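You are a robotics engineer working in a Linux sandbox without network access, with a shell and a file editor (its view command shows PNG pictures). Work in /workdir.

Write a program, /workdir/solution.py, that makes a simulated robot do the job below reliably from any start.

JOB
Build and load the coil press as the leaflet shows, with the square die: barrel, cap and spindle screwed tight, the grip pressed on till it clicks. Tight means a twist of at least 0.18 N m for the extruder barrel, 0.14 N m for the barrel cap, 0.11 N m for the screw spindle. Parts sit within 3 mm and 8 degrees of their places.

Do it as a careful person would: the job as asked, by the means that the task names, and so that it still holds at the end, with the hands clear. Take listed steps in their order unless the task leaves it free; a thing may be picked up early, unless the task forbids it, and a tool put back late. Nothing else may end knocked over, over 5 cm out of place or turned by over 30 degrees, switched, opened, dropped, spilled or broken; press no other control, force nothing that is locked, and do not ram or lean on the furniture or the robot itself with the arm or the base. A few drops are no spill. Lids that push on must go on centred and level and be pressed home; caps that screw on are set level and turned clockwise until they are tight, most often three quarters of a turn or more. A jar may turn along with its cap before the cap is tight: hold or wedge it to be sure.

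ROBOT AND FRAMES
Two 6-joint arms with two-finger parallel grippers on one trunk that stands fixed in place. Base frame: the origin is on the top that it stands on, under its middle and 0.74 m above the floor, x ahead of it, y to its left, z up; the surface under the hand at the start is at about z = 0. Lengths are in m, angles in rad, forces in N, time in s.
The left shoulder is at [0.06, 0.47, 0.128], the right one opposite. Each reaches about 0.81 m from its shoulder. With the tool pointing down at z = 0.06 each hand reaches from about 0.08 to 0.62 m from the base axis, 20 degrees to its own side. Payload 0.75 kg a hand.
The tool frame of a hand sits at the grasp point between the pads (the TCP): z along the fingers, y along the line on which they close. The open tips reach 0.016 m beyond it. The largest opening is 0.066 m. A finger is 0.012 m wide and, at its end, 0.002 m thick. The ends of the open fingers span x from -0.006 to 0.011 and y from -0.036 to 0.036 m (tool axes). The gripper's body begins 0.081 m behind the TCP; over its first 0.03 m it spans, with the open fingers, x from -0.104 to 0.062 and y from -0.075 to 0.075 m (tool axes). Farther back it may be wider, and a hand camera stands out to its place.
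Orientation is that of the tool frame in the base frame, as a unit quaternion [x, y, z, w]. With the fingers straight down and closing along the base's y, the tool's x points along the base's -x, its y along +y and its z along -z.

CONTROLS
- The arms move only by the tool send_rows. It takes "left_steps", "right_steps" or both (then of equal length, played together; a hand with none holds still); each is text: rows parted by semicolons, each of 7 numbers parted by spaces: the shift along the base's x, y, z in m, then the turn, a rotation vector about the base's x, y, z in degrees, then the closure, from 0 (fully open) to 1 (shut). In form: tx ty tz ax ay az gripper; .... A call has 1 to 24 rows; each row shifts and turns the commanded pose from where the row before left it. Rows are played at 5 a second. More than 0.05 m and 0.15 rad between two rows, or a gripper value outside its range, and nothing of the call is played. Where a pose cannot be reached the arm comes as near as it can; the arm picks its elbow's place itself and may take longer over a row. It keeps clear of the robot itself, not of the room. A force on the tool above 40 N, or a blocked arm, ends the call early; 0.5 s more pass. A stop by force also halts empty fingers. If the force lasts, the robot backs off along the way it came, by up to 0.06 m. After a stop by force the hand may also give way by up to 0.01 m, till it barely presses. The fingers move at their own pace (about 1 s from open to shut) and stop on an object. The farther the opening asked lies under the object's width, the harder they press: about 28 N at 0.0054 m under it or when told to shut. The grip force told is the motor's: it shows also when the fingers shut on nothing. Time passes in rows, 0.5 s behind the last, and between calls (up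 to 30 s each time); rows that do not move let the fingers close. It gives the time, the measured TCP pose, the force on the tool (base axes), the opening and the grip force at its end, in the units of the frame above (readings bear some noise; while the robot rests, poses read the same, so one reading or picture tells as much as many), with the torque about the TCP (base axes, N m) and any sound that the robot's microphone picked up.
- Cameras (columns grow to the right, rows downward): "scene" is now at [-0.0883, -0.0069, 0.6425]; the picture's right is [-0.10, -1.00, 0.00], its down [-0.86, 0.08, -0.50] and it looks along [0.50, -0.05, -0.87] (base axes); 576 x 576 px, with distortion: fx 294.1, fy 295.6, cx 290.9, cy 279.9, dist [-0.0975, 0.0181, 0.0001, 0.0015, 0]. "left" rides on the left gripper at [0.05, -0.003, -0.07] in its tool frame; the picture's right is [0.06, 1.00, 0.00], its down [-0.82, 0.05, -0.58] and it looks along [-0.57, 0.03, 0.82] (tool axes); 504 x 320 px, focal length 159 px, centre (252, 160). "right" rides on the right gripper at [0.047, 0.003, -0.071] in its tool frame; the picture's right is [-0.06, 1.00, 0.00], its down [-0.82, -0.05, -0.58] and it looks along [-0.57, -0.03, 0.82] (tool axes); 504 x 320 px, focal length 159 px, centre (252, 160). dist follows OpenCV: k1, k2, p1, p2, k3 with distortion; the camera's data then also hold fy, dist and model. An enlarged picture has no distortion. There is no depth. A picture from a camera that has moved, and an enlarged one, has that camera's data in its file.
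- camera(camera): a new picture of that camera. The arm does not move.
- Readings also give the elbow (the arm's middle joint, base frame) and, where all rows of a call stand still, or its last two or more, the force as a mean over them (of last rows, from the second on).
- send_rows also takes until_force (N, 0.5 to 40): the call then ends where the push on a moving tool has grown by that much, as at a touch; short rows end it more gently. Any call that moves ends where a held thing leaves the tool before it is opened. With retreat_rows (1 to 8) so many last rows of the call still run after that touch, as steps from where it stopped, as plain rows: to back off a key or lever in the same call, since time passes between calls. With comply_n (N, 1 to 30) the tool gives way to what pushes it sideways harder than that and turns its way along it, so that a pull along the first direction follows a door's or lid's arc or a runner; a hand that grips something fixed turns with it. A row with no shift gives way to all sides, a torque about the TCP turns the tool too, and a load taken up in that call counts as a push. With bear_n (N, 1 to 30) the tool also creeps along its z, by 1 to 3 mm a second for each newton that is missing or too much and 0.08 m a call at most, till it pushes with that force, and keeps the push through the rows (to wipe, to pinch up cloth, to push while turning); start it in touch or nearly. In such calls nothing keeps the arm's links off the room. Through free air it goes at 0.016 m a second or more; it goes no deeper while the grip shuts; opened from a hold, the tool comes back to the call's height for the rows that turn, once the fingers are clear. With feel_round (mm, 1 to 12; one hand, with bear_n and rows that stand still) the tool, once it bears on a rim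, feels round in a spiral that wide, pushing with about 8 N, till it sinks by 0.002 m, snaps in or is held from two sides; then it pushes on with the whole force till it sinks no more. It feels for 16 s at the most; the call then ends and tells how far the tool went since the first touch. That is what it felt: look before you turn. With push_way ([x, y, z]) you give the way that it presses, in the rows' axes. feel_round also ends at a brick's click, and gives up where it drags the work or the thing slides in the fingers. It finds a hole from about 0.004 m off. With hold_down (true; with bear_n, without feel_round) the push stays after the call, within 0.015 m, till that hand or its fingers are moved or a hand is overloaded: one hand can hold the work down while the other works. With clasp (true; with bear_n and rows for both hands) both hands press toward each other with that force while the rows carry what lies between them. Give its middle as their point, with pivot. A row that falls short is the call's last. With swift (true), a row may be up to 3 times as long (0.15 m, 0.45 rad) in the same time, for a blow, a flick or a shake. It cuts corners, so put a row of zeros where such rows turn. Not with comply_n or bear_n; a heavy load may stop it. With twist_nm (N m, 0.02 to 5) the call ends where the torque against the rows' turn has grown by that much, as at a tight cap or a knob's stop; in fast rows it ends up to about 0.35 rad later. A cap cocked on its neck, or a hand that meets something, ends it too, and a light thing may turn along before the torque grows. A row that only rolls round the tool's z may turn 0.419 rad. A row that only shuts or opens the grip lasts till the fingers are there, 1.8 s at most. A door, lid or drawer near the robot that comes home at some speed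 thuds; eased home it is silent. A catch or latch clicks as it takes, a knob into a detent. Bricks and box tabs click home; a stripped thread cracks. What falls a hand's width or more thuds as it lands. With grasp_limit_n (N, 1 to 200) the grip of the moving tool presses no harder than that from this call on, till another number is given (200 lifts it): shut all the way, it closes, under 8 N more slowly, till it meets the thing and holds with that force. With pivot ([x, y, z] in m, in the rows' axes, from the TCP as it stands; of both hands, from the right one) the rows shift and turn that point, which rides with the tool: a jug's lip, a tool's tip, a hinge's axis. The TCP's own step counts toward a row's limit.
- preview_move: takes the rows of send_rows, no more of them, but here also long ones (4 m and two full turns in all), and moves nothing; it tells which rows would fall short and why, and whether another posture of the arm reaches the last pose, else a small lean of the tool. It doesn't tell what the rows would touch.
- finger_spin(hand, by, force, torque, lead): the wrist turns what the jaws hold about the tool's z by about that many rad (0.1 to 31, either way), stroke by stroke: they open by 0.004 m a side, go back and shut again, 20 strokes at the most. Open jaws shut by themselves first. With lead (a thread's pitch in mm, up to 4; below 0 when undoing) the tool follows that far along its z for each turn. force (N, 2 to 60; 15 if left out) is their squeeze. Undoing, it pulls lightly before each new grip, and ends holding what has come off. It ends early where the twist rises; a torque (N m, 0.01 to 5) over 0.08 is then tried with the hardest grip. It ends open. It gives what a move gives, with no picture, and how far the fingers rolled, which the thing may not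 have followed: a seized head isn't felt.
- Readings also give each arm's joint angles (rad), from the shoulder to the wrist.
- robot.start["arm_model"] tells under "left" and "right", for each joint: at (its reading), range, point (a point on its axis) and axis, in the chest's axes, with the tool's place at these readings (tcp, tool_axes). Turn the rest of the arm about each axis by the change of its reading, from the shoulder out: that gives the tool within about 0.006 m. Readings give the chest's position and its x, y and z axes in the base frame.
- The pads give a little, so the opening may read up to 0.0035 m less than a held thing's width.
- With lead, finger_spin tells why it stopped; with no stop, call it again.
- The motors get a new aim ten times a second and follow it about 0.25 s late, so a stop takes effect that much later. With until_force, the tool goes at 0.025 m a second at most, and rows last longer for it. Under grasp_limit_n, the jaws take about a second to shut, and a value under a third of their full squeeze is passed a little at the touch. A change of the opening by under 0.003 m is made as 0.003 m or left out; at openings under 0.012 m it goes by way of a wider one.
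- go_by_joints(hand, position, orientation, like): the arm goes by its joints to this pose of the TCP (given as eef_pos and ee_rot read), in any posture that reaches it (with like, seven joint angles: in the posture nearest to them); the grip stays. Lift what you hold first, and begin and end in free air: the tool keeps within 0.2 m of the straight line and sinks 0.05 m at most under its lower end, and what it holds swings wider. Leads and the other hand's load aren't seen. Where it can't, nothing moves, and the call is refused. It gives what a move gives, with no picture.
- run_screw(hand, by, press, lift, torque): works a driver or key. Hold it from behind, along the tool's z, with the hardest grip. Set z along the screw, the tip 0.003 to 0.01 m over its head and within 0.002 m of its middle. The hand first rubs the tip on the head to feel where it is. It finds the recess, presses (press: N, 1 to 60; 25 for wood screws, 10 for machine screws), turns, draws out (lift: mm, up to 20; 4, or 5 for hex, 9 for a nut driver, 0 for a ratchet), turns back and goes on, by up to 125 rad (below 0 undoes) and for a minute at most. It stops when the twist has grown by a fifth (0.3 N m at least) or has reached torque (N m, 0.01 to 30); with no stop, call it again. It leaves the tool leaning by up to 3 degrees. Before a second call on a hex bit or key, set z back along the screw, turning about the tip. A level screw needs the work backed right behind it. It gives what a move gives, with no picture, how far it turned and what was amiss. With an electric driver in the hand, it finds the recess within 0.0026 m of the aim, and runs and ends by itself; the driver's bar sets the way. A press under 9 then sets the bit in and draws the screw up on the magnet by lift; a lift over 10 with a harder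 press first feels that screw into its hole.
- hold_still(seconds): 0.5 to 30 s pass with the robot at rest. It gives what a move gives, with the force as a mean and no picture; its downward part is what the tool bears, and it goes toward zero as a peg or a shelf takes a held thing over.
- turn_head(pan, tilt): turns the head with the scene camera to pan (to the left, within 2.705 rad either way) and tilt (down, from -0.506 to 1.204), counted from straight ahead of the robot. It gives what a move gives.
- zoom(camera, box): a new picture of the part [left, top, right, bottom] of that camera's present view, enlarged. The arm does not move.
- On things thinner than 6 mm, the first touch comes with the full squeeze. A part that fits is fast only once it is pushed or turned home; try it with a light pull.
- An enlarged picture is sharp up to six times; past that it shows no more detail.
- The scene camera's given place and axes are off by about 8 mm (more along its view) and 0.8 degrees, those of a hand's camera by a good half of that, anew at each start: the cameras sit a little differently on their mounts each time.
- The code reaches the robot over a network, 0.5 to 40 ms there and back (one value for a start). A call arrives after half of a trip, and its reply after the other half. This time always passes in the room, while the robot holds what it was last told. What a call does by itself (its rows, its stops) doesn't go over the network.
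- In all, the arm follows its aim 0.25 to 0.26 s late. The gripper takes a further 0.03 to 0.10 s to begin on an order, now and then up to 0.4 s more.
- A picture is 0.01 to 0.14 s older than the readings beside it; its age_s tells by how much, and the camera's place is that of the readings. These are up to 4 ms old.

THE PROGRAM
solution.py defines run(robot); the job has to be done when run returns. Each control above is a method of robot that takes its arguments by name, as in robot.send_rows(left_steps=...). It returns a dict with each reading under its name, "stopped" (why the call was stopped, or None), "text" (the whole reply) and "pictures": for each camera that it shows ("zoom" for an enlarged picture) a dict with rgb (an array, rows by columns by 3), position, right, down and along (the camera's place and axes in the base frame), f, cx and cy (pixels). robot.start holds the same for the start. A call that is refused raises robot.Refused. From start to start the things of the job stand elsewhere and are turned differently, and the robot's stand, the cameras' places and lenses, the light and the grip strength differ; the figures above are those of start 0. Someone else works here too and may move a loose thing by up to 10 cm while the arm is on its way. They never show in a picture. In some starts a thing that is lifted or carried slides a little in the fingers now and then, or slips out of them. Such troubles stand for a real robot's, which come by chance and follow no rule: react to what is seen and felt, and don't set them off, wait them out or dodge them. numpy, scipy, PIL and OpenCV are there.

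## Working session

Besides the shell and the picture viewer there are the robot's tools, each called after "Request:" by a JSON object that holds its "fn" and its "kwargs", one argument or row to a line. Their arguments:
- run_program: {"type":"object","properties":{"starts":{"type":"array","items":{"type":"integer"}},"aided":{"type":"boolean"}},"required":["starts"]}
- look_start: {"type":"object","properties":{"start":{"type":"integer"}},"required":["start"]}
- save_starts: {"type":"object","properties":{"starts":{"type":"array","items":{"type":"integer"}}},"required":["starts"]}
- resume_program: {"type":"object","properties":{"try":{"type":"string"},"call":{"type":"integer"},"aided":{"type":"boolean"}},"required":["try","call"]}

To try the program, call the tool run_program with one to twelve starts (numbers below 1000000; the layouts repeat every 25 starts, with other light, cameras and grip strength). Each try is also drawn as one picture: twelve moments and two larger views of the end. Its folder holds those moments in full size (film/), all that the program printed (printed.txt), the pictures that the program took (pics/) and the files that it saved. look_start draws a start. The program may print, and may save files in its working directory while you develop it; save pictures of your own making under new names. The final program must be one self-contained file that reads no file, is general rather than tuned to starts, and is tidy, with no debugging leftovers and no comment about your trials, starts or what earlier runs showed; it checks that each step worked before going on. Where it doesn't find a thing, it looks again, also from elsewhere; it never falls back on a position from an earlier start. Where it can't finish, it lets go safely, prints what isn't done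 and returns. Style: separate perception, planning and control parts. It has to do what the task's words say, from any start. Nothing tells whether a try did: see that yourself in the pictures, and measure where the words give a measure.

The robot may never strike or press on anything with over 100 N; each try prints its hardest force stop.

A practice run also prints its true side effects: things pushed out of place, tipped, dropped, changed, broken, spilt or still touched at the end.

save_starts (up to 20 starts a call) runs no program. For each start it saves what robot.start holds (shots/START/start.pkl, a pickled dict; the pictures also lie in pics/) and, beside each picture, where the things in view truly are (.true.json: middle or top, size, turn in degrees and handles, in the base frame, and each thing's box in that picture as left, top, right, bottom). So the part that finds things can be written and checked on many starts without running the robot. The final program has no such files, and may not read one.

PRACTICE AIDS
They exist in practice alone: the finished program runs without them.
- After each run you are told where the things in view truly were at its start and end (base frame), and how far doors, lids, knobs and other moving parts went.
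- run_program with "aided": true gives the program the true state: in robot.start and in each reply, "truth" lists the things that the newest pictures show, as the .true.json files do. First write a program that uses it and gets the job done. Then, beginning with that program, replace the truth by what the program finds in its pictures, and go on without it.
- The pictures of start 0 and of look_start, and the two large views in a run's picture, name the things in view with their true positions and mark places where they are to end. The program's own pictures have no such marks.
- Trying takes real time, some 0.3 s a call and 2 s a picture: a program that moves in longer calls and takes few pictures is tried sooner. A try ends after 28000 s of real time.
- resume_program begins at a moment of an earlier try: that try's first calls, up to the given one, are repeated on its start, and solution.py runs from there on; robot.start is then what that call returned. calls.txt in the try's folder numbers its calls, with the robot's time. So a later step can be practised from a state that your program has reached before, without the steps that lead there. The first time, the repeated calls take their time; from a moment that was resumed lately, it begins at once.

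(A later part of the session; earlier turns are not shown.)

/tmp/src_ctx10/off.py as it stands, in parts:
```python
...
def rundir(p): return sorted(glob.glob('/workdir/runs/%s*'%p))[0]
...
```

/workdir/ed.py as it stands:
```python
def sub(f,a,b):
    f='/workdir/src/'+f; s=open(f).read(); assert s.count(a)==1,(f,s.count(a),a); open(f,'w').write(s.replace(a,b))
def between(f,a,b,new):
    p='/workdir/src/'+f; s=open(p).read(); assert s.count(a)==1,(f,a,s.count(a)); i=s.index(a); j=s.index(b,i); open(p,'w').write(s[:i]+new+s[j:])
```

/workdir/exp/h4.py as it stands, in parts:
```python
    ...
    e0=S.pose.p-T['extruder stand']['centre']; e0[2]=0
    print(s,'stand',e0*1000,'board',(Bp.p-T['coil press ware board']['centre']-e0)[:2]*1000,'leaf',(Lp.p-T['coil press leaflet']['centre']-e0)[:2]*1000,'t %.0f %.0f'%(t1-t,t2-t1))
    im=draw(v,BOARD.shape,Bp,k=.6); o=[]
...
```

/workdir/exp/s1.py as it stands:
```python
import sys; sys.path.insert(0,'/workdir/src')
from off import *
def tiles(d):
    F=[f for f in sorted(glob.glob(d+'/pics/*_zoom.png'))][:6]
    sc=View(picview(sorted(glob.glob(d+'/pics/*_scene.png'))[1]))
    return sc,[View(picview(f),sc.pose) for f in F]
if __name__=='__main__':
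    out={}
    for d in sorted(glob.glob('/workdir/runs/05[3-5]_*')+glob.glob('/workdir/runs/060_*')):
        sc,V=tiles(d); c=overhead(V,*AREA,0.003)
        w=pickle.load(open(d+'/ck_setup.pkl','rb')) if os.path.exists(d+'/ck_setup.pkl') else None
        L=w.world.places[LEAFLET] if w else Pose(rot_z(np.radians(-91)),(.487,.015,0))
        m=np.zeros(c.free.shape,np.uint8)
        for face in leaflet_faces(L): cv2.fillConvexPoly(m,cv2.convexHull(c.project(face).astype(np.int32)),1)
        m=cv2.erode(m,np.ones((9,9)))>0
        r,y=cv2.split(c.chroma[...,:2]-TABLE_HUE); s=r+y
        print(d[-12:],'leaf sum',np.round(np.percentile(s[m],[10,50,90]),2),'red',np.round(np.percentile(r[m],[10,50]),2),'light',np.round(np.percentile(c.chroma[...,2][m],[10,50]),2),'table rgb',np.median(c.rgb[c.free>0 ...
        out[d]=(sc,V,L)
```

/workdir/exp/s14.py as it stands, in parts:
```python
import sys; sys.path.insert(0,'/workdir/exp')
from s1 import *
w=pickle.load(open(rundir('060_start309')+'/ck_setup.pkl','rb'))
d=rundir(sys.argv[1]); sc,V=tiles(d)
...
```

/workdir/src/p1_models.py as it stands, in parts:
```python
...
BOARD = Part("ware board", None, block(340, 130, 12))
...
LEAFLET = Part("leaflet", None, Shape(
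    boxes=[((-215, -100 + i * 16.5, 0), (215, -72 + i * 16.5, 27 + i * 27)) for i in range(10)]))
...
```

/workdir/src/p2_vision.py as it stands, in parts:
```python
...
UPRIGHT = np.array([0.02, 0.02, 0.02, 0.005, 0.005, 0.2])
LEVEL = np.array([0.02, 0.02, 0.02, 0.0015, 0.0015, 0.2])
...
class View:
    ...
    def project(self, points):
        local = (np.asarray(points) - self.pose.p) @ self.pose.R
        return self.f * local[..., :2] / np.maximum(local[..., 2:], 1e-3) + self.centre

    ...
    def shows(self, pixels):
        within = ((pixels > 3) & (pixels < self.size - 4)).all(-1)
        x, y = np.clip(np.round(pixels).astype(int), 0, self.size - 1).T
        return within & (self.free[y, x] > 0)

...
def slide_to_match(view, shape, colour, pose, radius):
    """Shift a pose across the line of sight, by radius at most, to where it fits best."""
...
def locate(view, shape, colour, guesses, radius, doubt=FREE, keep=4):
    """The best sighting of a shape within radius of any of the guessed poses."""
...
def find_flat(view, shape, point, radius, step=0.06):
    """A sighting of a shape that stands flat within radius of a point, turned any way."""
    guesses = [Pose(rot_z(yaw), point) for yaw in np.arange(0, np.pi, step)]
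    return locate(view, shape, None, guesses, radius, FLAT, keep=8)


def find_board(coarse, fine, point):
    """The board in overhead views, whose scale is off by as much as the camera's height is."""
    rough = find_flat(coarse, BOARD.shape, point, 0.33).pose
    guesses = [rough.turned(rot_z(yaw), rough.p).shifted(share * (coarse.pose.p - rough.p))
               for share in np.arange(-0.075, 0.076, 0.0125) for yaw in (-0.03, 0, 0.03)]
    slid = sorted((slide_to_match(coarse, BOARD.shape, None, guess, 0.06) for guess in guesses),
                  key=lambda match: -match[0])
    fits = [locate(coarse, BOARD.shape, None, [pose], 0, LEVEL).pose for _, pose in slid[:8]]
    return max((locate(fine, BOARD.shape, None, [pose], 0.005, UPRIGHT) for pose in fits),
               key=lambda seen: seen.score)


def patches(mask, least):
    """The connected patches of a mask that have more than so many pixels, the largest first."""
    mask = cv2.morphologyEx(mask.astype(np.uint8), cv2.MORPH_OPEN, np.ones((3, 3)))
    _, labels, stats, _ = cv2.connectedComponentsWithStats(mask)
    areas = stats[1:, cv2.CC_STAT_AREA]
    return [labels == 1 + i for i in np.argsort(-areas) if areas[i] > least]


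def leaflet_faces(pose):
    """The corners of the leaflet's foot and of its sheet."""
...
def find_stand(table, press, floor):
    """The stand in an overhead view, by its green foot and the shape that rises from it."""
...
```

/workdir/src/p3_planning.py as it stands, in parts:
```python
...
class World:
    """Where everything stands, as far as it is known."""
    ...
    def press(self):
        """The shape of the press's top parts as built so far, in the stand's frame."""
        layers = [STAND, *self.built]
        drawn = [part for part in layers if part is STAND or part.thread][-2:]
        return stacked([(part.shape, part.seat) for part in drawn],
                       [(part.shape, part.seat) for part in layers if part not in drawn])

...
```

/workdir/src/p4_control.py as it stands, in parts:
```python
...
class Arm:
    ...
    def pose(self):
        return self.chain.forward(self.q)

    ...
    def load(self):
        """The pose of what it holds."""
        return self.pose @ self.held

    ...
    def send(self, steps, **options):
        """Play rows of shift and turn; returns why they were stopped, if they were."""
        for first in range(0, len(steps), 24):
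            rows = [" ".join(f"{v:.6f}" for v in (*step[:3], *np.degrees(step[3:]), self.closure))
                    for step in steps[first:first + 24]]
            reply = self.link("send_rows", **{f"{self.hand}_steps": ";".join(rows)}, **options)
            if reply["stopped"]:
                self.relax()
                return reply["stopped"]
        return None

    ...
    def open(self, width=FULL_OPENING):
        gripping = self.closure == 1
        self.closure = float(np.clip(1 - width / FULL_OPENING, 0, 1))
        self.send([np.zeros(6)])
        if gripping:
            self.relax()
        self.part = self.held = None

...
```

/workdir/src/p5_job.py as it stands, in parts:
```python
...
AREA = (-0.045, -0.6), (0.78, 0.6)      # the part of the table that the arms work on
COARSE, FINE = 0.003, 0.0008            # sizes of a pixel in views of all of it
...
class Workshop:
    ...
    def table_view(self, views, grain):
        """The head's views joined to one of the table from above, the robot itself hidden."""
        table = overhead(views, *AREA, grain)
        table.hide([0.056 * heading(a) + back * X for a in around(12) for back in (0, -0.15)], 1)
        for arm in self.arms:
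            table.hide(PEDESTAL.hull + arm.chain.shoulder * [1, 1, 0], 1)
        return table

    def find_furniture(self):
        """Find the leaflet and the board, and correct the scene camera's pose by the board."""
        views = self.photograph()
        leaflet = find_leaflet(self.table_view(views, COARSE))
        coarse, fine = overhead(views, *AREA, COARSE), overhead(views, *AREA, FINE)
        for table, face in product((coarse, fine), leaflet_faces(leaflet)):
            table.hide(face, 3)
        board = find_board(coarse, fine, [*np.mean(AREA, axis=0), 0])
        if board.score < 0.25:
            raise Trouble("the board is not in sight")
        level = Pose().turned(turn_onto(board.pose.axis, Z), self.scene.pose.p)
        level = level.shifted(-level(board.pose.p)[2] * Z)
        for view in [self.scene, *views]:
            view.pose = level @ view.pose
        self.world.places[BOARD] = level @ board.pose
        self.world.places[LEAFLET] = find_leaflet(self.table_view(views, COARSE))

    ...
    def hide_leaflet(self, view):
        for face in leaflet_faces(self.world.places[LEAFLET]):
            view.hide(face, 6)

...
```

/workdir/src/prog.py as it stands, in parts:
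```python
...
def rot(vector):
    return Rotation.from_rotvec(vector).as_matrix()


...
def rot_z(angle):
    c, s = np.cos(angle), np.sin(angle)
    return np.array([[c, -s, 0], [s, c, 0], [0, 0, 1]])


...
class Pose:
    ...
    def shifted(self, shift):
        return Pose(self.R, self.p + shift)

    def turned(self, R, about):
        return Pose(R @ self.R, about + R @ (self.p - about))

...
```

View /workdir/view/a.png

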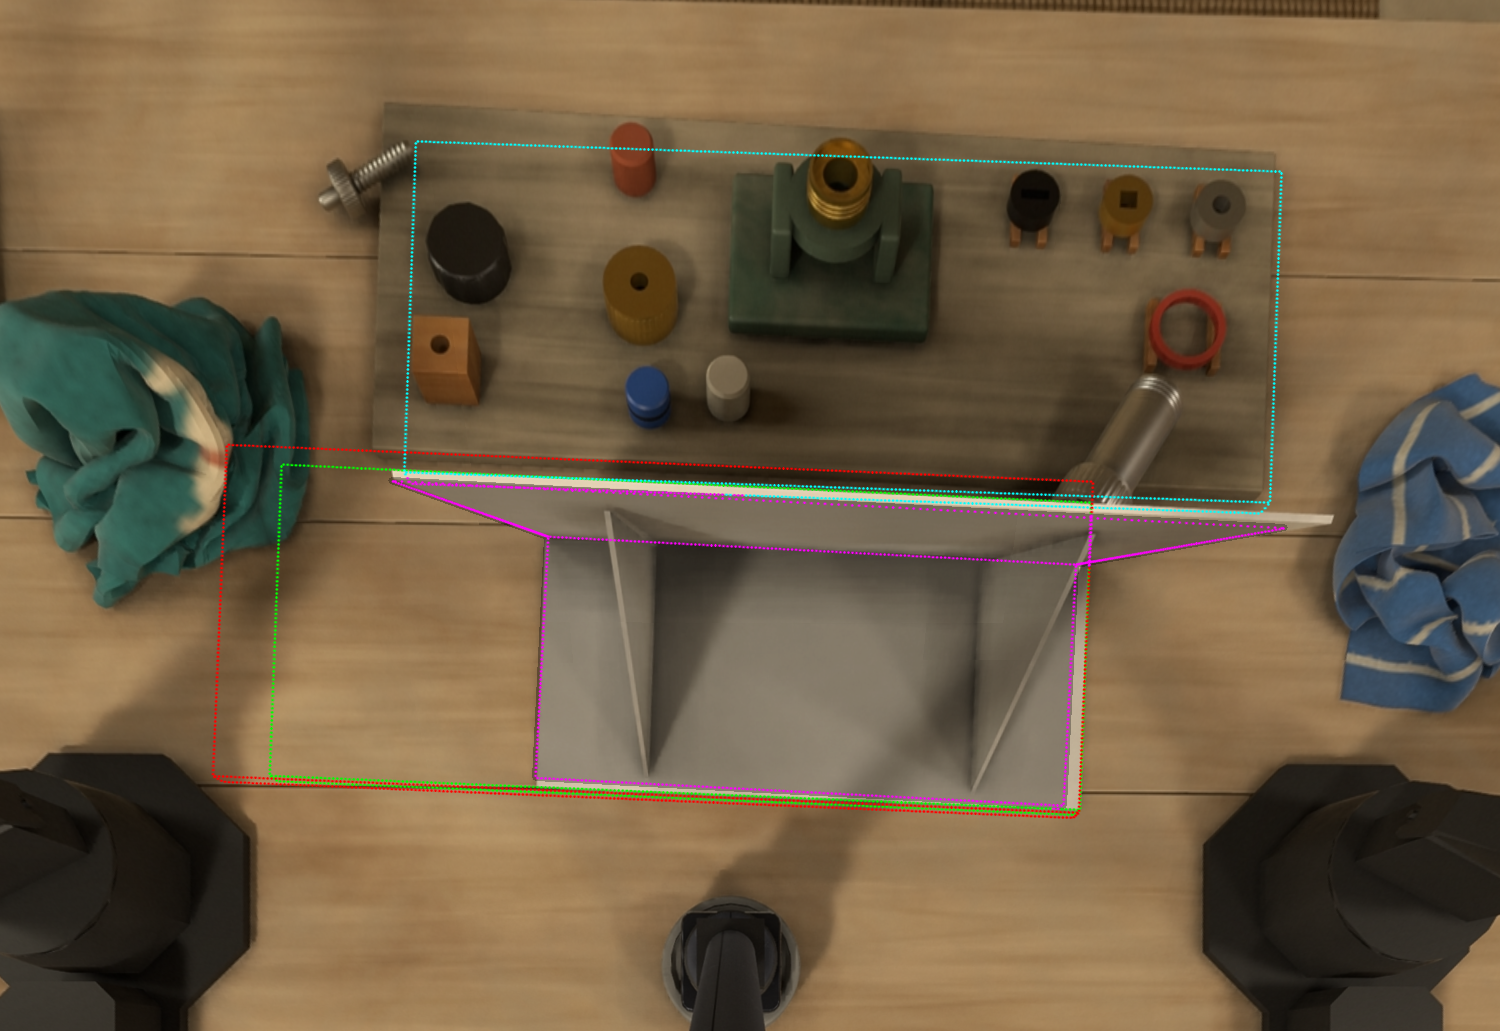

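```bash
cd /workdir; cat > /tmp/e.py <<'E'
from ed import *
between('p2_vision.py','def find_board(coarse, fine, point):','def patches(mask, least):','''def find_board(coarse, fine, point):
    """The board in overhead views, whose scale is off by as much as the camera's height is."""
    def nearer(place, share):
        return share * (coarse.pose.p - place)

    def in_the_open(pose):
        return coarse.shows(coarse.project(pose(0.6 * BOARD.shape.hull))).mean()

    fits = []
    for scale in (-0.05, -0.025, 0, 0.025, 0.05):
        rough = find_flat(coarse, BOARD.shape, point + nearer(point, scale), 0.33).pose
        guesses = [rough.turned(rot_z(yaw), rough.p).shifted(nearer(rough.p, share))
                   for share in np.arange(-0.025, 0.026, 0.0125) for yaw in (-0.03, 0, 0.03)]
        slid = sorted((slide_to_match(coarse, BOARD.shape, None, guess, 0.06) for guess in guesses),
                      key=lambda match: -match[0])
        fits += [locate(coarse, BOARD.shape, None, [pose], 0, LEVEL).pose for _, pose in slid[:3]]
    return max((locate(fine, BOARD.shape, None, [pose], 0.005, UPRIGHT) for pose in fits),
               key=lambda seen: seen.score * in_the_open(seen.pose))


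''')
sub('p5_job.py',"find_board(coarse, fine, [*np.mean(AREA, axis=0), 0])","find_board(coarse, fine, np.append(np.mean(AREA, axis=0), 0))")
E
cat ed.py; PYTHONPATH=. python /tmp/e.py; python build.py; grep -n "def patches" src/p2_vision.py
cat > exp/s15.py <<'E'
import sys; sys.path.insert(0,'/workdir/exp')
from s1 import *
w=pickle.load(open(rundir('060_start309')+'/ck_setup.pkl','rb'))
k,n,amp=int(sys.argv[1]),int(sys.argv[2]),float(sys.argv[3]); rng=np.random.default_rng(k)
D=sorted(sum((glob.glob('/workdir/runs/%s*_start*'%a) for a in sys.argv[4:]),[]))
_b=prog.find_board
def fb(*a):
    S.b=_b(*a); return S.b
prog.find_board=fb
for d in D[k%n::n]:
    sc,V=tiles(d); P=sc.pose
    P=P.turned(rot(amp*rng.normal(0,.01,3)),P.p).shifted(amp*rng.normal(0,[.006,.006,.012]))
    for v in V: v.pose=P
    sc.pose=P; w.scene=sc; w.photograph=lambda: V; w.world=W=World(); t=time.time()
    try: w.find_furniture()
    except Trouble as e: print(d[-13:],e,flush=True); continue
    T=w.table_view(V,FINE); w.hide_leaflet(T); s=find_stand(T,W.press(),W.floor); B=W.places[BOARD]; L=W.places[LEAFLET]
    print(d[-13:].replace('_start',' '),'B %.0f %.0f z%.0f s%.2f'%(*(1000*S.b.pose.p),S.b.score),'stand e%.2f'%s.edges,'%.0f %.0f'%tuple(1000*(s.pose.p-B.p)[:2]),'L %.0f %.0f %.0f'%(*(1000*(L.p-B.p)[:2]),np.degrees(L.yaw)),'%.0fs'%(time.time()-t),flush=True)
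E
export OMP_NUM_THREADS=1; (timeout 560 python exp/s15.py 0 2 0 064 063 > /tmp/a0.txt &); timeout 560 python exp/s15.py 1 2 0 064 063 > /tmp/a1.txt; sleep 15; cat /tmp/a0.txt /tmp/a1.txt | sort
```

```text
def sub(f,a,b):
    f='/workdir/src/'+f; s=open(f).read(); assert s.count(a)==1,(f,s.count(a),a); open(f,'w').write(s.replace(a,b))
def between(f,a,b,new):
    p='/workdir/src/'+f; s=open(p).read(); assert s.count(a)==1,(f,a,s.count(a)); i=s.index(a); j=s.index(b,i); open(p,'w').write(s[:i]+new+s[j:])
433:def patches(mask, least):
/063 309 B 518 -62 z-7 s0.68 stand e0.60 20 -1 L -288 10 89 20s
/063 339 B 526 -76 z-3 s0.67 stand e0.64 20 -0 L -313 37 96 20s
/063 358 B 194 -12 z-3 s0.50 stand e0.54 -23 -1 L 303 26 -87 21s
/063 400 B 509 -64 z10 s0.59 stand e0.63 21 -2 L -303 52 92 21s
/063 403 B 517 -70 z-19 s0.65 stand e0.67 20 -1 L -281 6 89 20s
/063 407 B 525 -72 z-7 s0.68 stand e0.63 19 1 L -305 -10 91 22s
/063 411 B 512 -89 z-9 s0.55 stand e0.59 23 -12 L -269 27 91 17s
/063 416 B 502 -75 z-6 s0.59 stand e0.66 20 -1 L -291 13 88 18s
/063 418 B 531 -76 z-11 s0.65 stand e0.63 20 3 L -300 110 88 14s
/063 420 B 529 -76 z-0 s0.52 stand e0.69 20 2 L -306 90 90 14s
/063 421 B 506 -88 z13 s0.68 stand e0.66 22 -1 L -300 44 93 14s
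/063 422 B 518 -62 z-16 s0.70 stand e0.62 21 -1 L -286 10 92 14s
064 1000 B 519 -67 z-0 s0.60 stand e0.63 20 1 L -304 52 92 14s
064 1001 B 507 -67 z16 s0.56 stand e0.70 26 -5 L -295 -18 91 14s
064 1002 B 512 -84 z9 s0.48 stand e0.63 24 -4 L -265 42 93 12s
064 1003 B 511 -58 z19 s0.64 stand e0.60 20 -2 L -281 9 88 13s
064 1004 B 535 -61 z18 s0.53 stand e0.65 24 -6 L -293 -23 91 13s
064 1005 B 490 -79 z7 s0.48 stand e0.62 40 36 L -267 -3 90 12s
064 1006 B 525 -51 z-9 s0.61 stand e0.59 21 -2 L -300 36 80 12s
064 1007 B 506 -75 z-19 s0.69 stand e0.67 19 1 L -304 -8 91 13s
064 1008 B 204 -31 z-14 s0.60 stand e0.66 -17 -0 L 302 25 -87 13s
064 1009 B 511 -75 z17 s0.50 stand e0.57 22 3 L -286 18 89 13s
064 1010 B 515 -80 z-27 s0.62 stand e0.55 -31 -31 L -305 -41 102 16s
064 1011 B 511 -83 z10 s0.55 stand e0.60 22 -12 L -270 24 92 16s
```

```bash
cd /workdir; export OMP_NUM_THREADS=1; nohup python exp/s15.py 0 1 1.0 064 063 060 055 054 053 > /tmp/b0.txt 2>&1 &
cd /workdir; d=runs/064_start1001; tail -330 $d/calls.txt | awk '{print $1,$4}' | tr '\n' ' ' | sed 's/send_rows/s/g; s/zoom/z/g' | cut -c1-2500; ls $d/pics | tail -4
```

```text
856 s 857 s 858 s 859 z 860 z 861 z 862 z 863 z 864 z 865 s 866 s 867 z 868 s 869 z 870 s 871 z 872 s 873 s 874 s 875 z 876 z 877 z 878 s 879 s 880 z 881 z 882 z 883 s 884 s 885 z 886 z 887 z 888 z 889 z 890 z 891 s 892 z 893 s 894 z 895 s 896 z 897 s 898 s 899 z 900 z 901 z 902 s 903 s 904 z 905 z 906 z 907 s 908 s 909 z 910 z 911 z 912 z 913 z 914 z 915 s 916 s 917 z 918 s 919 z 920 s 921 z 922 s 923 s 924 z 925 z 926 z 927 s 928 z 929 z 930 z 931 s 932 s 933 z 934 z 935 z 936 z 937 z 938 z 939 s 940 s 941 z 942 s 943 z 944 s 945 z 946 s 947 s 948 z 949 z 950 z 951 s 952 z 953 z 954 z 955 s 956 s 957 z 958 z 959 z 960 z 961 z 962 z 963 s 964 z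 965 s 966 z 967 s 968 z 969 s 970 s 971 z 972 z 973 z 974 s 975 s 976 s 977 z 978 z 979 z 980 s 981 s 982 s 983 z 984 z 985 z 986 z 987 z 988 z 989 s 990 s 991 z 992 s 993 z 994 s 995 z 996 s 997 s 998 z 999 z 1000 z 1001 s 1002 z 1003 z 1004 z 1005 s 1006 s 1007 z 1008 z 1009 z 1010 z 1011 z 1012 z 1013 s 1014 z 1015 s 1016 z 1017 s 1018 z 1019 s 1020 s 1021 z 1022 z 1023 z 1024 s 1025 s 1026 s 1027 z 1028 z 1029 z 1030 s 1031 s 1032 s 1033 z 1034 z 1035 z 1036 z 1037 z 1038 z 1039 s 1040 s 1041 z 1042 s 1043 z 1044 s 1045 z 1046 s 1047 s 1048 s 1049 z 1050 z 1051 z 1052 s 1053 z 1054 z 1055 z 1056 s 1057 s 1058 z 1059 z 1060 z 1061 z 1062 z 1063 z 1064 s 1065 s 1066 z 1067 s 1068 z 1069 s 1070 z 1071 s 1072 s 1073 z 1074 z 1075 z 1076 s 1077 s 1078 z 1079 z 1080 z 1081 s 1082 s 1083 z 1084 z 1085 z 1086 z 1087 z 1088 z 1089 s 1090 s 1091 z 1092 s 1093 z 1094 s 1095 z 1096 s 1097 s 1098 z 1099 z 1100 z 1101 z 1102 s 1103 s 1104 s 1105 z 1106 z 1107 z 1108 z 1109 s 1110 s 1111 z 1112 z 1113 z 1114 z 1115 z 1116 z 1117 s 1118 s 1119 z 1120 s 1121 z 1122 s 1123 z 1124 s 1125 z 1126 s 1127 s 1128 z 1129 z 1130 z 1131 s 1132 z 1133 z 1134 z 1135 z 1136 s 1137 s 1138 z 1139 z 1140 z 1141 z 1142 z 1143 s 1144 s 1145 s 1146 z 1147 z 1148 z 1149 z 1150 s 1151 s 1152 z 1153 z 1154 z 1155 z 1156 z 1157 z 1158 s 1159 s 1160 z 1161 s 1162 z 1163 s 1164 z 1165 s 1166 s 1167 s 1168 z 1169 z 1170 z 1171 s 1172 s 1173 z 1174 z 1175 z 1176 z 1177 s 1178 s 1179 s 1180 z 1181 z 1182 z 1183 z 1184 s 1185 s 
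998_zoom.json
998_zoom.png
999_zoom.json
999_zoom.png
```

View /workdir/runs/064_start1001/film.png

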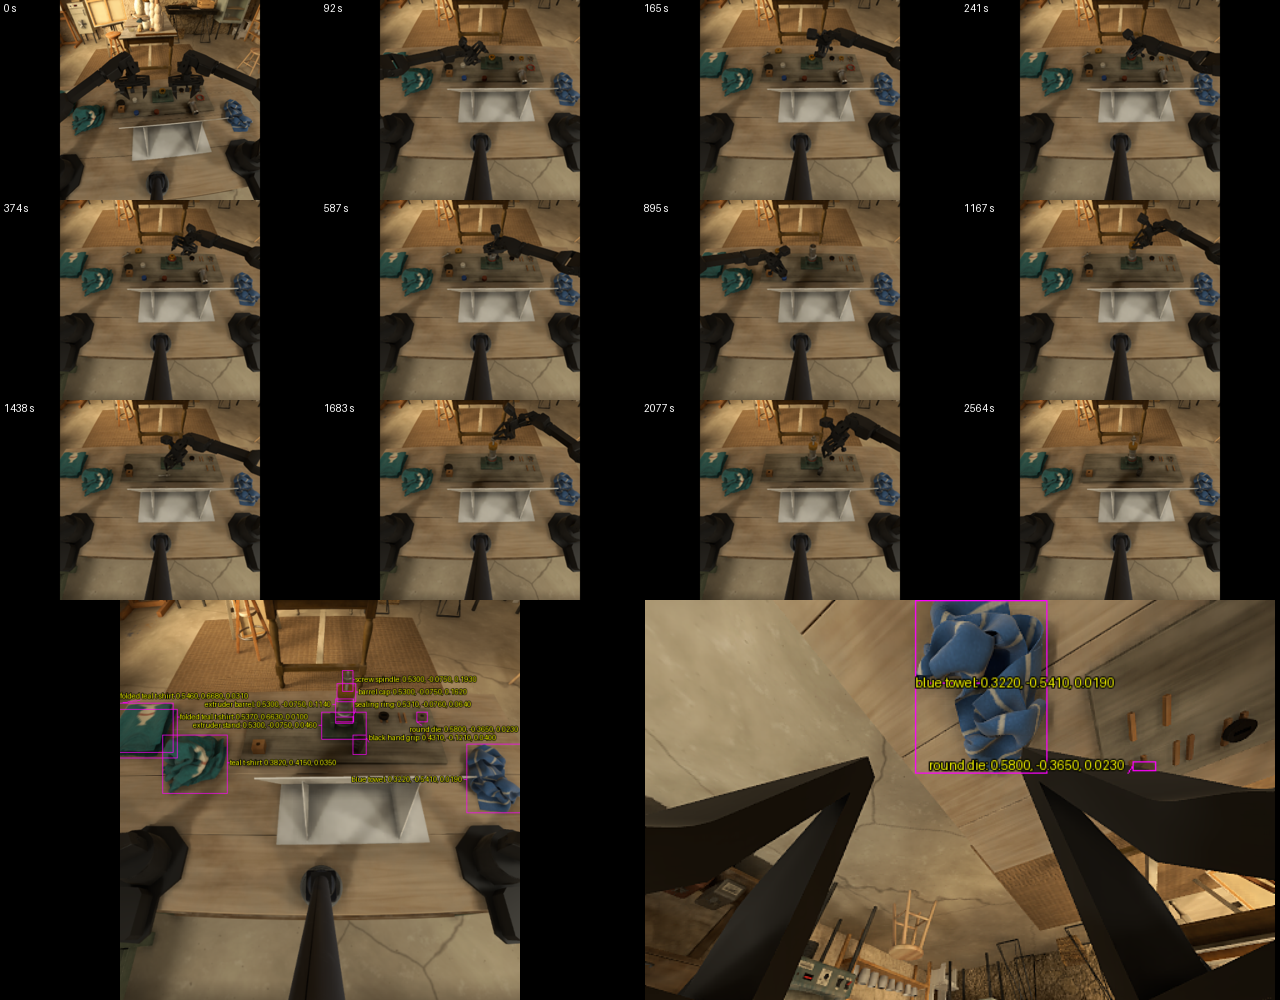

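```bash
cd /workdir && cat /tmp/b0.txt | tail -60; wc -l src/p*.py; ps aux | grep python | head
```

```text
/053 167 B 510 -77 z-3 s0.52 stand e0.64 -52 -65 L -267 41 89 15s
/053 177 B 497 -82 z8 s0.54 stand e0.65 26 -5 L -265 43 92 18s
   114 src/p0_head.py
   286 src/p1_models.py
   537 src/p2_vision.py
   484 src/p3_planning.py
   234 src/p4_control.py
   405 src/p5_job.py
   365 src/p6_build.py
  2425 src/prog.py
  4850 total
agent    16540  0.0  0.0   4320  2680 ?        S    07:30   0:00 grep python
```

```bash
cd /workdir && cat src/p0_head.py src/p1_models.py
```

```text
"""Builds and loads the coil press as its leaflet shows.

Parts of this file: geometry, part models, perception, planning, control, the job.
Lengths are in m and angles in rad, except in the part models, which are in mm.
"""
from dataclasses import dataclass, replace
from functools import cached_property
from itertools import product, tee

import cv2
import numpy as np
from scipy.optimize import least_squares, minimize
from scipy.spatial.transform import Rotation


class Trouble(Exception):
    """A step did not work out; the message says what was seen or felt."""


# ======================================================================================
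# Geometry
# ======================================================================================

X, Y, Z = np.eye(3)


def rot(vector):
    return Rotation.from_rotvec(vector).as_matrix()


def rotvec(matrix):
    return Rotation.from_matrix(matrix).as_rotvec()


def rot_y(angle):
    c, s = np.cos(angle), np.sin(angle)
    return np.array([[c, 0, s], [0, 1, 0], [-s, 0, c]])


def rot_z(angle):
    c, s = np.cos(angle), np.sin(angle)
    return np.array([[c, -s, 0], [s, c, 0], [0, 0, 1]])


def norm(vector):
    return float(np.linalg.norm(vector))


def unit(vector):
    return np.asarray(vector, float) / (norm(vector) + 1e-12)


def wrap(angle, period=2 * np.pi):
    return (angle + period / 2) % period - period / 2


def angle_between(a, b):
    return float(np.arccos(np.clip(unit(a) @ unit(b), -1, 1)))


def turn_onto(a, b):
    """The least rotation that takes direction a to direction b."""
    axis = np.cross(a, b)
    if norm(axis) < 1e-9:
        axis = np.cross(a, X if abs(unit(a)[0]) < 0.9 else Y)
    return rot(unit(axis) * angle_between(a, b))


def around(count, start=0.0):
    return start + np.arange(count) * 2 * np.pi / count


def heading(azimuth):
    return np.array([np.cos(azimuth), np.sin(azimuth), 0.0])


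class Pose:
    """A rigid transform: rotation R, then shift p."""

    def __init__(self, R=None, p=(0, 0, 0)):
        self.R = np.eye(3) if R is None else R
        self.p = np.array(p, float)

    def __matmul__(self, other):
        return Pose(self.R @ other.R, self.p + self.R @ other.p)

    def __call__(self, points):
        return np.asarray(points) @ self.R.T + self.p

    @property
    def inv(self):
        return Pose(self.R.T, -self.R.T @ self.p)

    @property
    def axis(self):
        return self.R[:, 2]

    @property
    def yaw(self):
        return float(np.arctan2(self.R[1, 0], self.R[0, 0]))

    def at(self, height):
        """The point that far along the pose's own z."""
        return self.p + height * self.axis

    def shifted(self, shift):
        return Pose(self.R, self.p + shift)

    def turned(self, R, about):
        return Pose(R @ self.R, about + R @ (self.p - about))

    def toward(self, other, share):
        return Pose(rot(share * rotvec(other.R @ self.R.T)) @ self.R,
                    self.p + share * (other.p - self.p))


# ======================================================================================
# Part models (mm; origin on the axis at the lower end, z up as built in)
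# ======================================================================================

class Shape:
    """A body of tubes and boxes, with the edges that a picture of it shows.

    tubes: (z0, z1, inner radius, outer radius); boxes: (low corner, high corner);
    circles: (z, radius); ribs: circles that show only from close by;
    flanks: (z0, z1, radius) of outlines; lines: (end, end);
    screen: another shape in the same frame that may hide these edges.
    """

    def __init__(self, tubes=(), boxes=(), circles=(), ribs=(), flanks=(), lines=(), screen=None,
                 shiny=False):
        self.screen, self.shiny = screen, shiny
        self.ribs = np.reshape(ribs, (-1, 2)) / 1000
        self.tubes = np.reshape(tubes, (-1, 4)) / 1000
        self.boxes = np.reshape(boxes, (-1, 2, 3)) / 1000
        self.circles = np.reshape(circles, (-1, 2)) / 1000
        self.flanks = np.reshape(flanks, (-1, 3)) / 1000
        self.lines = np.reshape(lines, (-1, 2, 3)) / 1000

    def contains(self, points, skin=0.0003):
        radius, z = np.hypot(points[..., 0], points[..., 1]), points[..., 2]
        inside = np.zeros(z.shape, bool)
        for z0, z1, inner, outer in self.tubes:
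            inside |= ((z > z0 + skin) & (z < z1 - skin) & (radius < outer - skin)
                       & (radius >= (inner + skin if inner else 0)))
        for low, high in self.boxes:
            inside |= ((points > low + skin) & (points < high - skin)).all(-1)
        return inside | self.screen.contains(points) if self.screen else inside

    def distance(self, points):
        """Signed distance of points from the body, its bores counted as filled."""
        radius, z = np.hypot(points[:, 0], points[:, 1]), points[:, 2]
        excess = [np.column_stack([radius - outer, np.maximum(z0 - z, z - z1)])
                  for z0, z1, _, outer in self.tubes]
        excess += [np.maximum(low - points, points - high) for low, high in self.boxes]
        return np.min([np.linalg.norm(np.maximum(e, 0), axis=1) + np.minimum(e.max(1), 0)
                       for e in excess], axis=0)

    def edges(self, eye, step, close=False):
        """Points and tangents of the edges that can be seen from the point eye."""
        points, tangents, lines = [], [], list(self.lines)
        for z, radius in [*self.circles, *self.ribs] if close else self.circles:
            a = around(max(8, int(2 * np.pi * radius / step)))
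            points.append(np.column_stack([radius * np.cos(a), radius * np.sin(a), z + 0 * a]))
            tangents.append(np.column_stack([-np.sin(a), np.cos(a), 0 * a]))
        for z0, z1, radius in self.flanks:
            spread = np.arccos(radius / max(np.hypot(eye[0], eye[1]), radius))
            for side in (-spread, spread) if spread > 0.2 else ():
                foot = radius * heading(np.arctan2(eye[1], eye[0]) + side)
                lines.append((foot + z0 * Z, foot + z1 * Z))
        for a, b in lines:
            count = max(2, int(norm(b - a) / step))
            points.append(a + np.outer((np.arange(count) + 0.5) / count, b - a))
            tangents.append(np.tile(unit(b - a), (count, 1)))
        points, tangents = np.vstack(points), np.vstack(tangents)
        rays = eye - points
        rays /= np.linalg.norm(rays, axis=1, keepdims=True)
        reach = 0.0008 * 1.16 ** np.arange(34)
        seen = ~self.contains(points[:, None] + rays[:, None] * reach[:, None]).any(1)
        return points[seen], tangents[seen]

    @cached_property
    def hull(self):
        """Points that span the body."""
        points = [outer * heading(a) + z * Z for z0, z1, _, outer in self.tubes
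                  for z in (z0, z1) for a in around(16)]
        points += [(x, y, z) for box in self.boxes
                   for x in box[:, 0] for y in box[:, 1] for z in box[:, 2]]
        return np.array(points)

    @cached_property
    def bounds(self):
        return self.hull.min(0), self.hull.max(0)

    @cached_property
    def core(self):
        """Points well inside the tubes: from any side they show the body's colour."""
        return np.array([(0.65 * outer + 0.35 * inner) * heading(a) + (z0 + k * (z1 - z0)) * Z
                         for z0, z1, inner, outer in self.tubes
                         for k in (0.25, 0.75) for a in around(8, k)])


class Heap:
    """Cloths on the table, as mounds over the covered cells of a grid."""

    def __init__(self, covered, cell):
        covered = covered.astype(np.uint8)
        outside, inside = (cv2.distanceTransform(m, cv2.DIST_L2, 5) for m in (1 - covered, covered))
        self.beyond, self.cell = (outside - inside) * cell, cell
        self.bounds = np.zeros(3), np.array([*np.multiply(covered.shape, cell), 0.065])
        self.give = 0.004       # how deep the hand may brush into them

    def distance(self, points):
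        cells = (points[:, :2] / self.cell).astype(int).clip(0, np.subtract(self.beyond.shape, 1))
        beyond = self.beyond[cells[:, 0], cells[:, 1]]
        slope = 0.8 * (points[:, 2] - 0.015) + 0.6 * beyond
        return np.max([beyond, slope, points[:, 2] - self.bounds[1][2]], axis=0) + self.give


def stacked(layers, screens=()):
    """One shape out of (shape, height in m) pairs on a common axis, screened by further ones."""
    def gather(name, upward):
        return 1000 * np.concatenate([getattr(shape, name) + height * np.array(upward)
                                      for shape, height in layers])

    return Shape(gather("tubes", (1, 1, 0, 0)), gather("boxes", Z), gather("circles", (1, 0)),
                 gather("ribs", (1, 0)), gather("flanks", (1, 1, 0)), gather("lines", Z),
                 stacked(screens) if screens else None)


def rectangle(x, y, z):
    corners = [(-x, -y, z), (x, -y, z), (x, y, z), (-x, y, z)]
    return list(zip(corners, corners[1:] + corners[:1]))


def block(x, y, z):
    """An upright box with its origin in the middle of its foot."""
    posts = [((a, b, 0), (a, b, z)) for a in (-x, x) for b in (-y, y)]
    return Shape(boxes=[((-x, -y, 0), (x, y, z))],
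                 lines=rectangle(x, y, 0) + rectangle(x, y, z) + posts)


def slug(height, chamfer, bands=()):
    low, high, face = chamfer, height - chamfer, 16 - chamfer
    return Shape(tubes=[(0, height, 0, face), (low, high, 0, 16)], flanks=[(low, high, 16)],
                 circles=[(0, face), (height, face)] + [(z, 16) for z in (low, high, *bands)])


@dataclass(frozen=True)
class Thread:
    pitch: float            # m
    tight: float            # the twist that counts as tight, N m
    squeeze: float          # a grip that slips only well beyond that twist, N

    @property
    def rise(self):
        return self.pitch / (2 * np.pi)

    @property
    def sought(self):
        """The twist at which turning ends, with a margin over the one that counts as tight."""
        return 1.3 * self.tight


@dataclass(frozen=True, eq=False)
class Part:
    name: str
    colour: str
    shape: Shape
    width: float = 0        # between the fingers when it is held (m, like the next four)
    hold: float = 0         # height of the finger tips on it then
    entry: float = 0        # height over the stand's foot at which its lower end enters
    seat: float = 0         # the same once it is built in
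    sink: float = 0         # how far the hand goes down past the entry
    tip: float = 0          # tilt that leads it in; below 0 if it goes over the part beneath
    squeeze: float = 200    # most that the grip may press, N
    thread: Thread = None
    two_way: bool = False   # either end may be the top

    @property
    def height(self):
        return float(self.shape.bounds[1][2])

    @property
    def stands(self):
        """Whether it rests on its end when loose."""
        return self.height < 0.05

    @property
    def lies(self):
        """Whether it can rest on its side."""
        return self.height > 0.6 * self.width > 0.01

    def middle(self, pose):
        return pose.at(self.height / 2)

    def apart(self, pose, other):
        """How far its middles in two poses are from each other."""
        return norm(self.middle(pose) - self.middle(other))


STAND = Part("stand", "brass", Shape(
    tubes=[(41, 50, 11.8, 35), (50, 64.9, 11.8, 21.5), (64.9, 68, 19.1, 21.6)],
    boxes=[((-75, -55, 0), (75, 55, 13.5)), ((32, -24.5, 0), (46, 24.5, 49)),
           ((-46, -24.5, 0), (-32, 24.5, 49))],
    circles=[(68, 21.57), (68, 19.13), (64.9, 11.84), (64.9, 19.13), (50, 35), (41, 35),
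             (50, 21.4)]))
RING = Part("sealing ring", "red", Shape(
    tubes=[(0, 4.9, 22.3, 28)], circles=[(4.9, 28), (4.9, 22.3), (0, 28), (0, 22.3)]),
    0.0057, 0.0015, 0.068, 0.050, tip=-0.32, squeeze=20, two_way=True)
SQUARE_HOLE = Shape(tubes=[(0, 9, 0, 18.5)], lines=rectangle(6.42, 6.42, 9))
DIE = Part("square die", "brass", Shape(
    tubes=[(0, 9, 0, 18.5)], circles=[(9, 18.5), (0, 18.5)], lines=rectangle(6.42, 6.42, 9)),
    0.037, 0.004, 0.068, 0.065, 0.005, 0.15, two_way=True)
BARREL = Part("extruder barrel", "steel", Shape(
    tubes=[(0, 23, 21.8, 26.8), (19, 95, 16.7, 21)], flanks=[(0, 23, 27.3), (23, 85, 21)],
    circles=[(0, 26.6), (0, 21.8), (23, 26.9), (94.9, 21), (94.9, 16.7)], shiny=True),
    0.042, 0.040, 0.068, 0.0545, 0.01, -0.14, thread=Thread(0.003, 0.18, 18))
RED_PLUG = Part("terracotta clay plug", "clay", slug(24, 2),
                0.032, 0.012, 0.150, 0.074, 0.011, 0.15, two_way=True)
WHITE_PLUG = Part("white clay plug", "white", slug(24, 2),
                  0.032, 0.012, 0.150, 0.098, 0.011, 0.15, two_way=True)
PISTON = Part("extruder piston", "blue", slug(20, 1.5, (8.3, 11.65)),
              0.032, 0.010, 0.150, 0.122, 0.009, 0.15, two_way=True)
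CAP = Part("barrel cap", "brass", Shape(
    tubes=[(0, 22, 6.4, 26.3)], flanks=[(0, 22, 26.7)],
    circles=[(22, 26.35), (22, 6.4), (0, 26.1)]),
    0.053, 0.0055, 0.150, 0.138, 0.01, -0.14, thread=Thread(0.003, 0.14, 16))
SPINDLE = Part("screw spindle", "steel", Shape(
    tubes=[(0, 4, 0, 2.4), (3.2, 50, 0, 5.2), (50.4, 63.8, 0, 13.3), (50.2, 78, 0, 4.9)],
    circles=[(0, 2.5), (50.8, 13.1), (63.5, 13.1), (77.9, 4.2)],
    flanks=[(4, 48, 5.5), (51, 63, 14.1), (64, 76.5, 5)],
    ribs=[(z + 3.97 * i, radius) for i in range(11) for z, radius in ((3.2, 5.1), (5.1, 5.87))],
    shiny=True),
    0.028, 0.0505, 0.160, 0.142, 0.01, thread=Thread(0.004, 0.11, 26))
GRIP = Part("black hand grip", "black", Shape(
    tubes=[(2, 18, 0, 27.6), (0, 20, 0, 25.9)], circles=[(20.2, 25.75), (0, 26.2)],
    flanks=[(3, 17, 28.5)]), 0.056, 0.0045, 0.220, 0.2035, 0.016, -0.1)
CHARGE = [RED_PLUG, WHITE_PLUG, PISTON]     # these slide down the barrel
ORDER = [RING, DIE, BARREL, *CHARGE, CAP, SPINDLE, GRIP]

BOARD = Part("ware board", None, block(340, 130, 12))
BLOCK = Part("wooden block", "wood", Shape(
    tubes=[(0, 28, 6, 20)], boxes=[((-20, -20, 0), (20, 20, 28))], circles=[(28, 6.5)],
    lines=1000 * block(20, 20, 28).lines), 0.05)
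ROUND_DIE = Part("round die", "steel", Shape(
    tubes=[(0, 9, 0, 18.5)], circles=[(9, 18.5), (0, 18.5), (9, 6.5)]), 0.037)
STRAP_DIE = Part("strap die", "black", Shape(
    tubes=[(0, 9, 0, 18.5)], circles=[(9, 18.5), (0, 18.5)]), 0.037)
BYSTANDERS = [BLOCK, ROUND_DIE, STRAP_DIE]
RAILS = {part: Part("rails", None, block(26, 26, 8)) for part in (RING, DIE)}
LEAFLET = Part("leaflet", None, Shape(
    boxes=[((-215, -100 + i * 16.5, 0), (215, -72 + i * 16.5, 27 + i * 27)) for i in range(10)]))
LEAFLET_EDGES = Shape(
    boxes=[((-210, -96, 0), (210, 96, 0.1))],
    lines=rectangle(210, 96, 3) + [((-210, 57, 264), (210, 57, 264))]
    + [((x, -96, 3), (x, 57, 264)) for x in (-210, 210)])
SHEET_EDGES = Shape(
    boxes=1000 * LEAFLET_EDGES.boxes, lines=1000 * LEAFLET_EDGES.lines[[0, 4, 5, 6]])
MAST = Part("camera mast", None, Shape(tubes=[(0, 700, 0, 30), (0, 40, 0, 52)]))
PEDESTAL = Shape(tubes=[(0, 15, 0, 120), (0, 150, 0, 68)])     # under each shoulder

# A finger's cross sections in the tool frame: z, lowest and highest x, and the inner and
# outer y beyond half of the opening.
FINGER = np.array([(16, -1.3, 8.6, 0, 1.8), (8, -4, 10.2, 0.7, 5.3), (-2, -7.5, 12.2, 1.7, 9.7),
                   (-15, -12, 14.9, 3, 15.3), (-30, -17, 17, 4.4, 28),
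                   (-45, -22.5, 19, 5.8, 42), (-60, -28, 21, 7, 42)]) / 1000
PINCH = np.array([0.0036, 0, 0.012])    # midway between the pads
TIPS = np.array([(-0.006, 0, 0.016), (0.011, 0, 0.016)])    # what a finger's end touches with


def finger_points(opening, side):
    return np.array([(x, side * (opening / 2 + y), z) for z, *across in FINGER
                     for x in across[:2] for y in across[2:]])


def finger_outline(opening):
    """The edges of both fingers as the hand's camera sees them."""
    corners = np.array([(8.6, 0.03, 15.97), (-1.26, -0.1, 15.58), (-20.65, 5.38, -40),
                        (8.64, 1.6, 15.97), (14.89, 15.31, -15)]) + 500 * opening * Y
    lines = corners[[(0, 1), (1, 2), (3, 4), (0, 3)],]
    return Shape(boxes=[((0, 0, 0), (0.1, 0.1, 0.1))], lines=[*lines, *lines * [1, -1, 1]])


def ends(part, pose):
    """A part's pose, also seen from its other end if that may be the top."""
    return [pose, pose @ Pose(rot_y(np.pi), part.height * Z)][:1 + part.two_way]


def attitudes(part, middle, close=False):
    """Poses in which a loose part may rest with its middle at a point; more for a close look."""
    axes, count = [], 72 if close and not part.stands else 24
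    slopes = (0.45, 1.1, 2.5) if close and part in (RING, DIE, CAP) else (0.45,) * (part in ORDER)
    if part is not SPINDLE:
        axes += [Z] + [unit(Z + slope * heading(a)) for a in around(8) for slope in slopes]
    if part.lies:
        axes += [unit(heading(a) + rise * Z) for a in around(count)[:count // (1 + part.two_way)]
                 for rise in {BARREL: (-0.08,), SPINDLE: (0, 0.2)}.get(part, (0,))]
    return [Pose(turn_onto(Z, axis) @ rot_z(yaw), middle - axis * part.height / 2)
            for axis in axes for yaw in (around(5) / 4 if len(part.shape.lines) else [0])]
```

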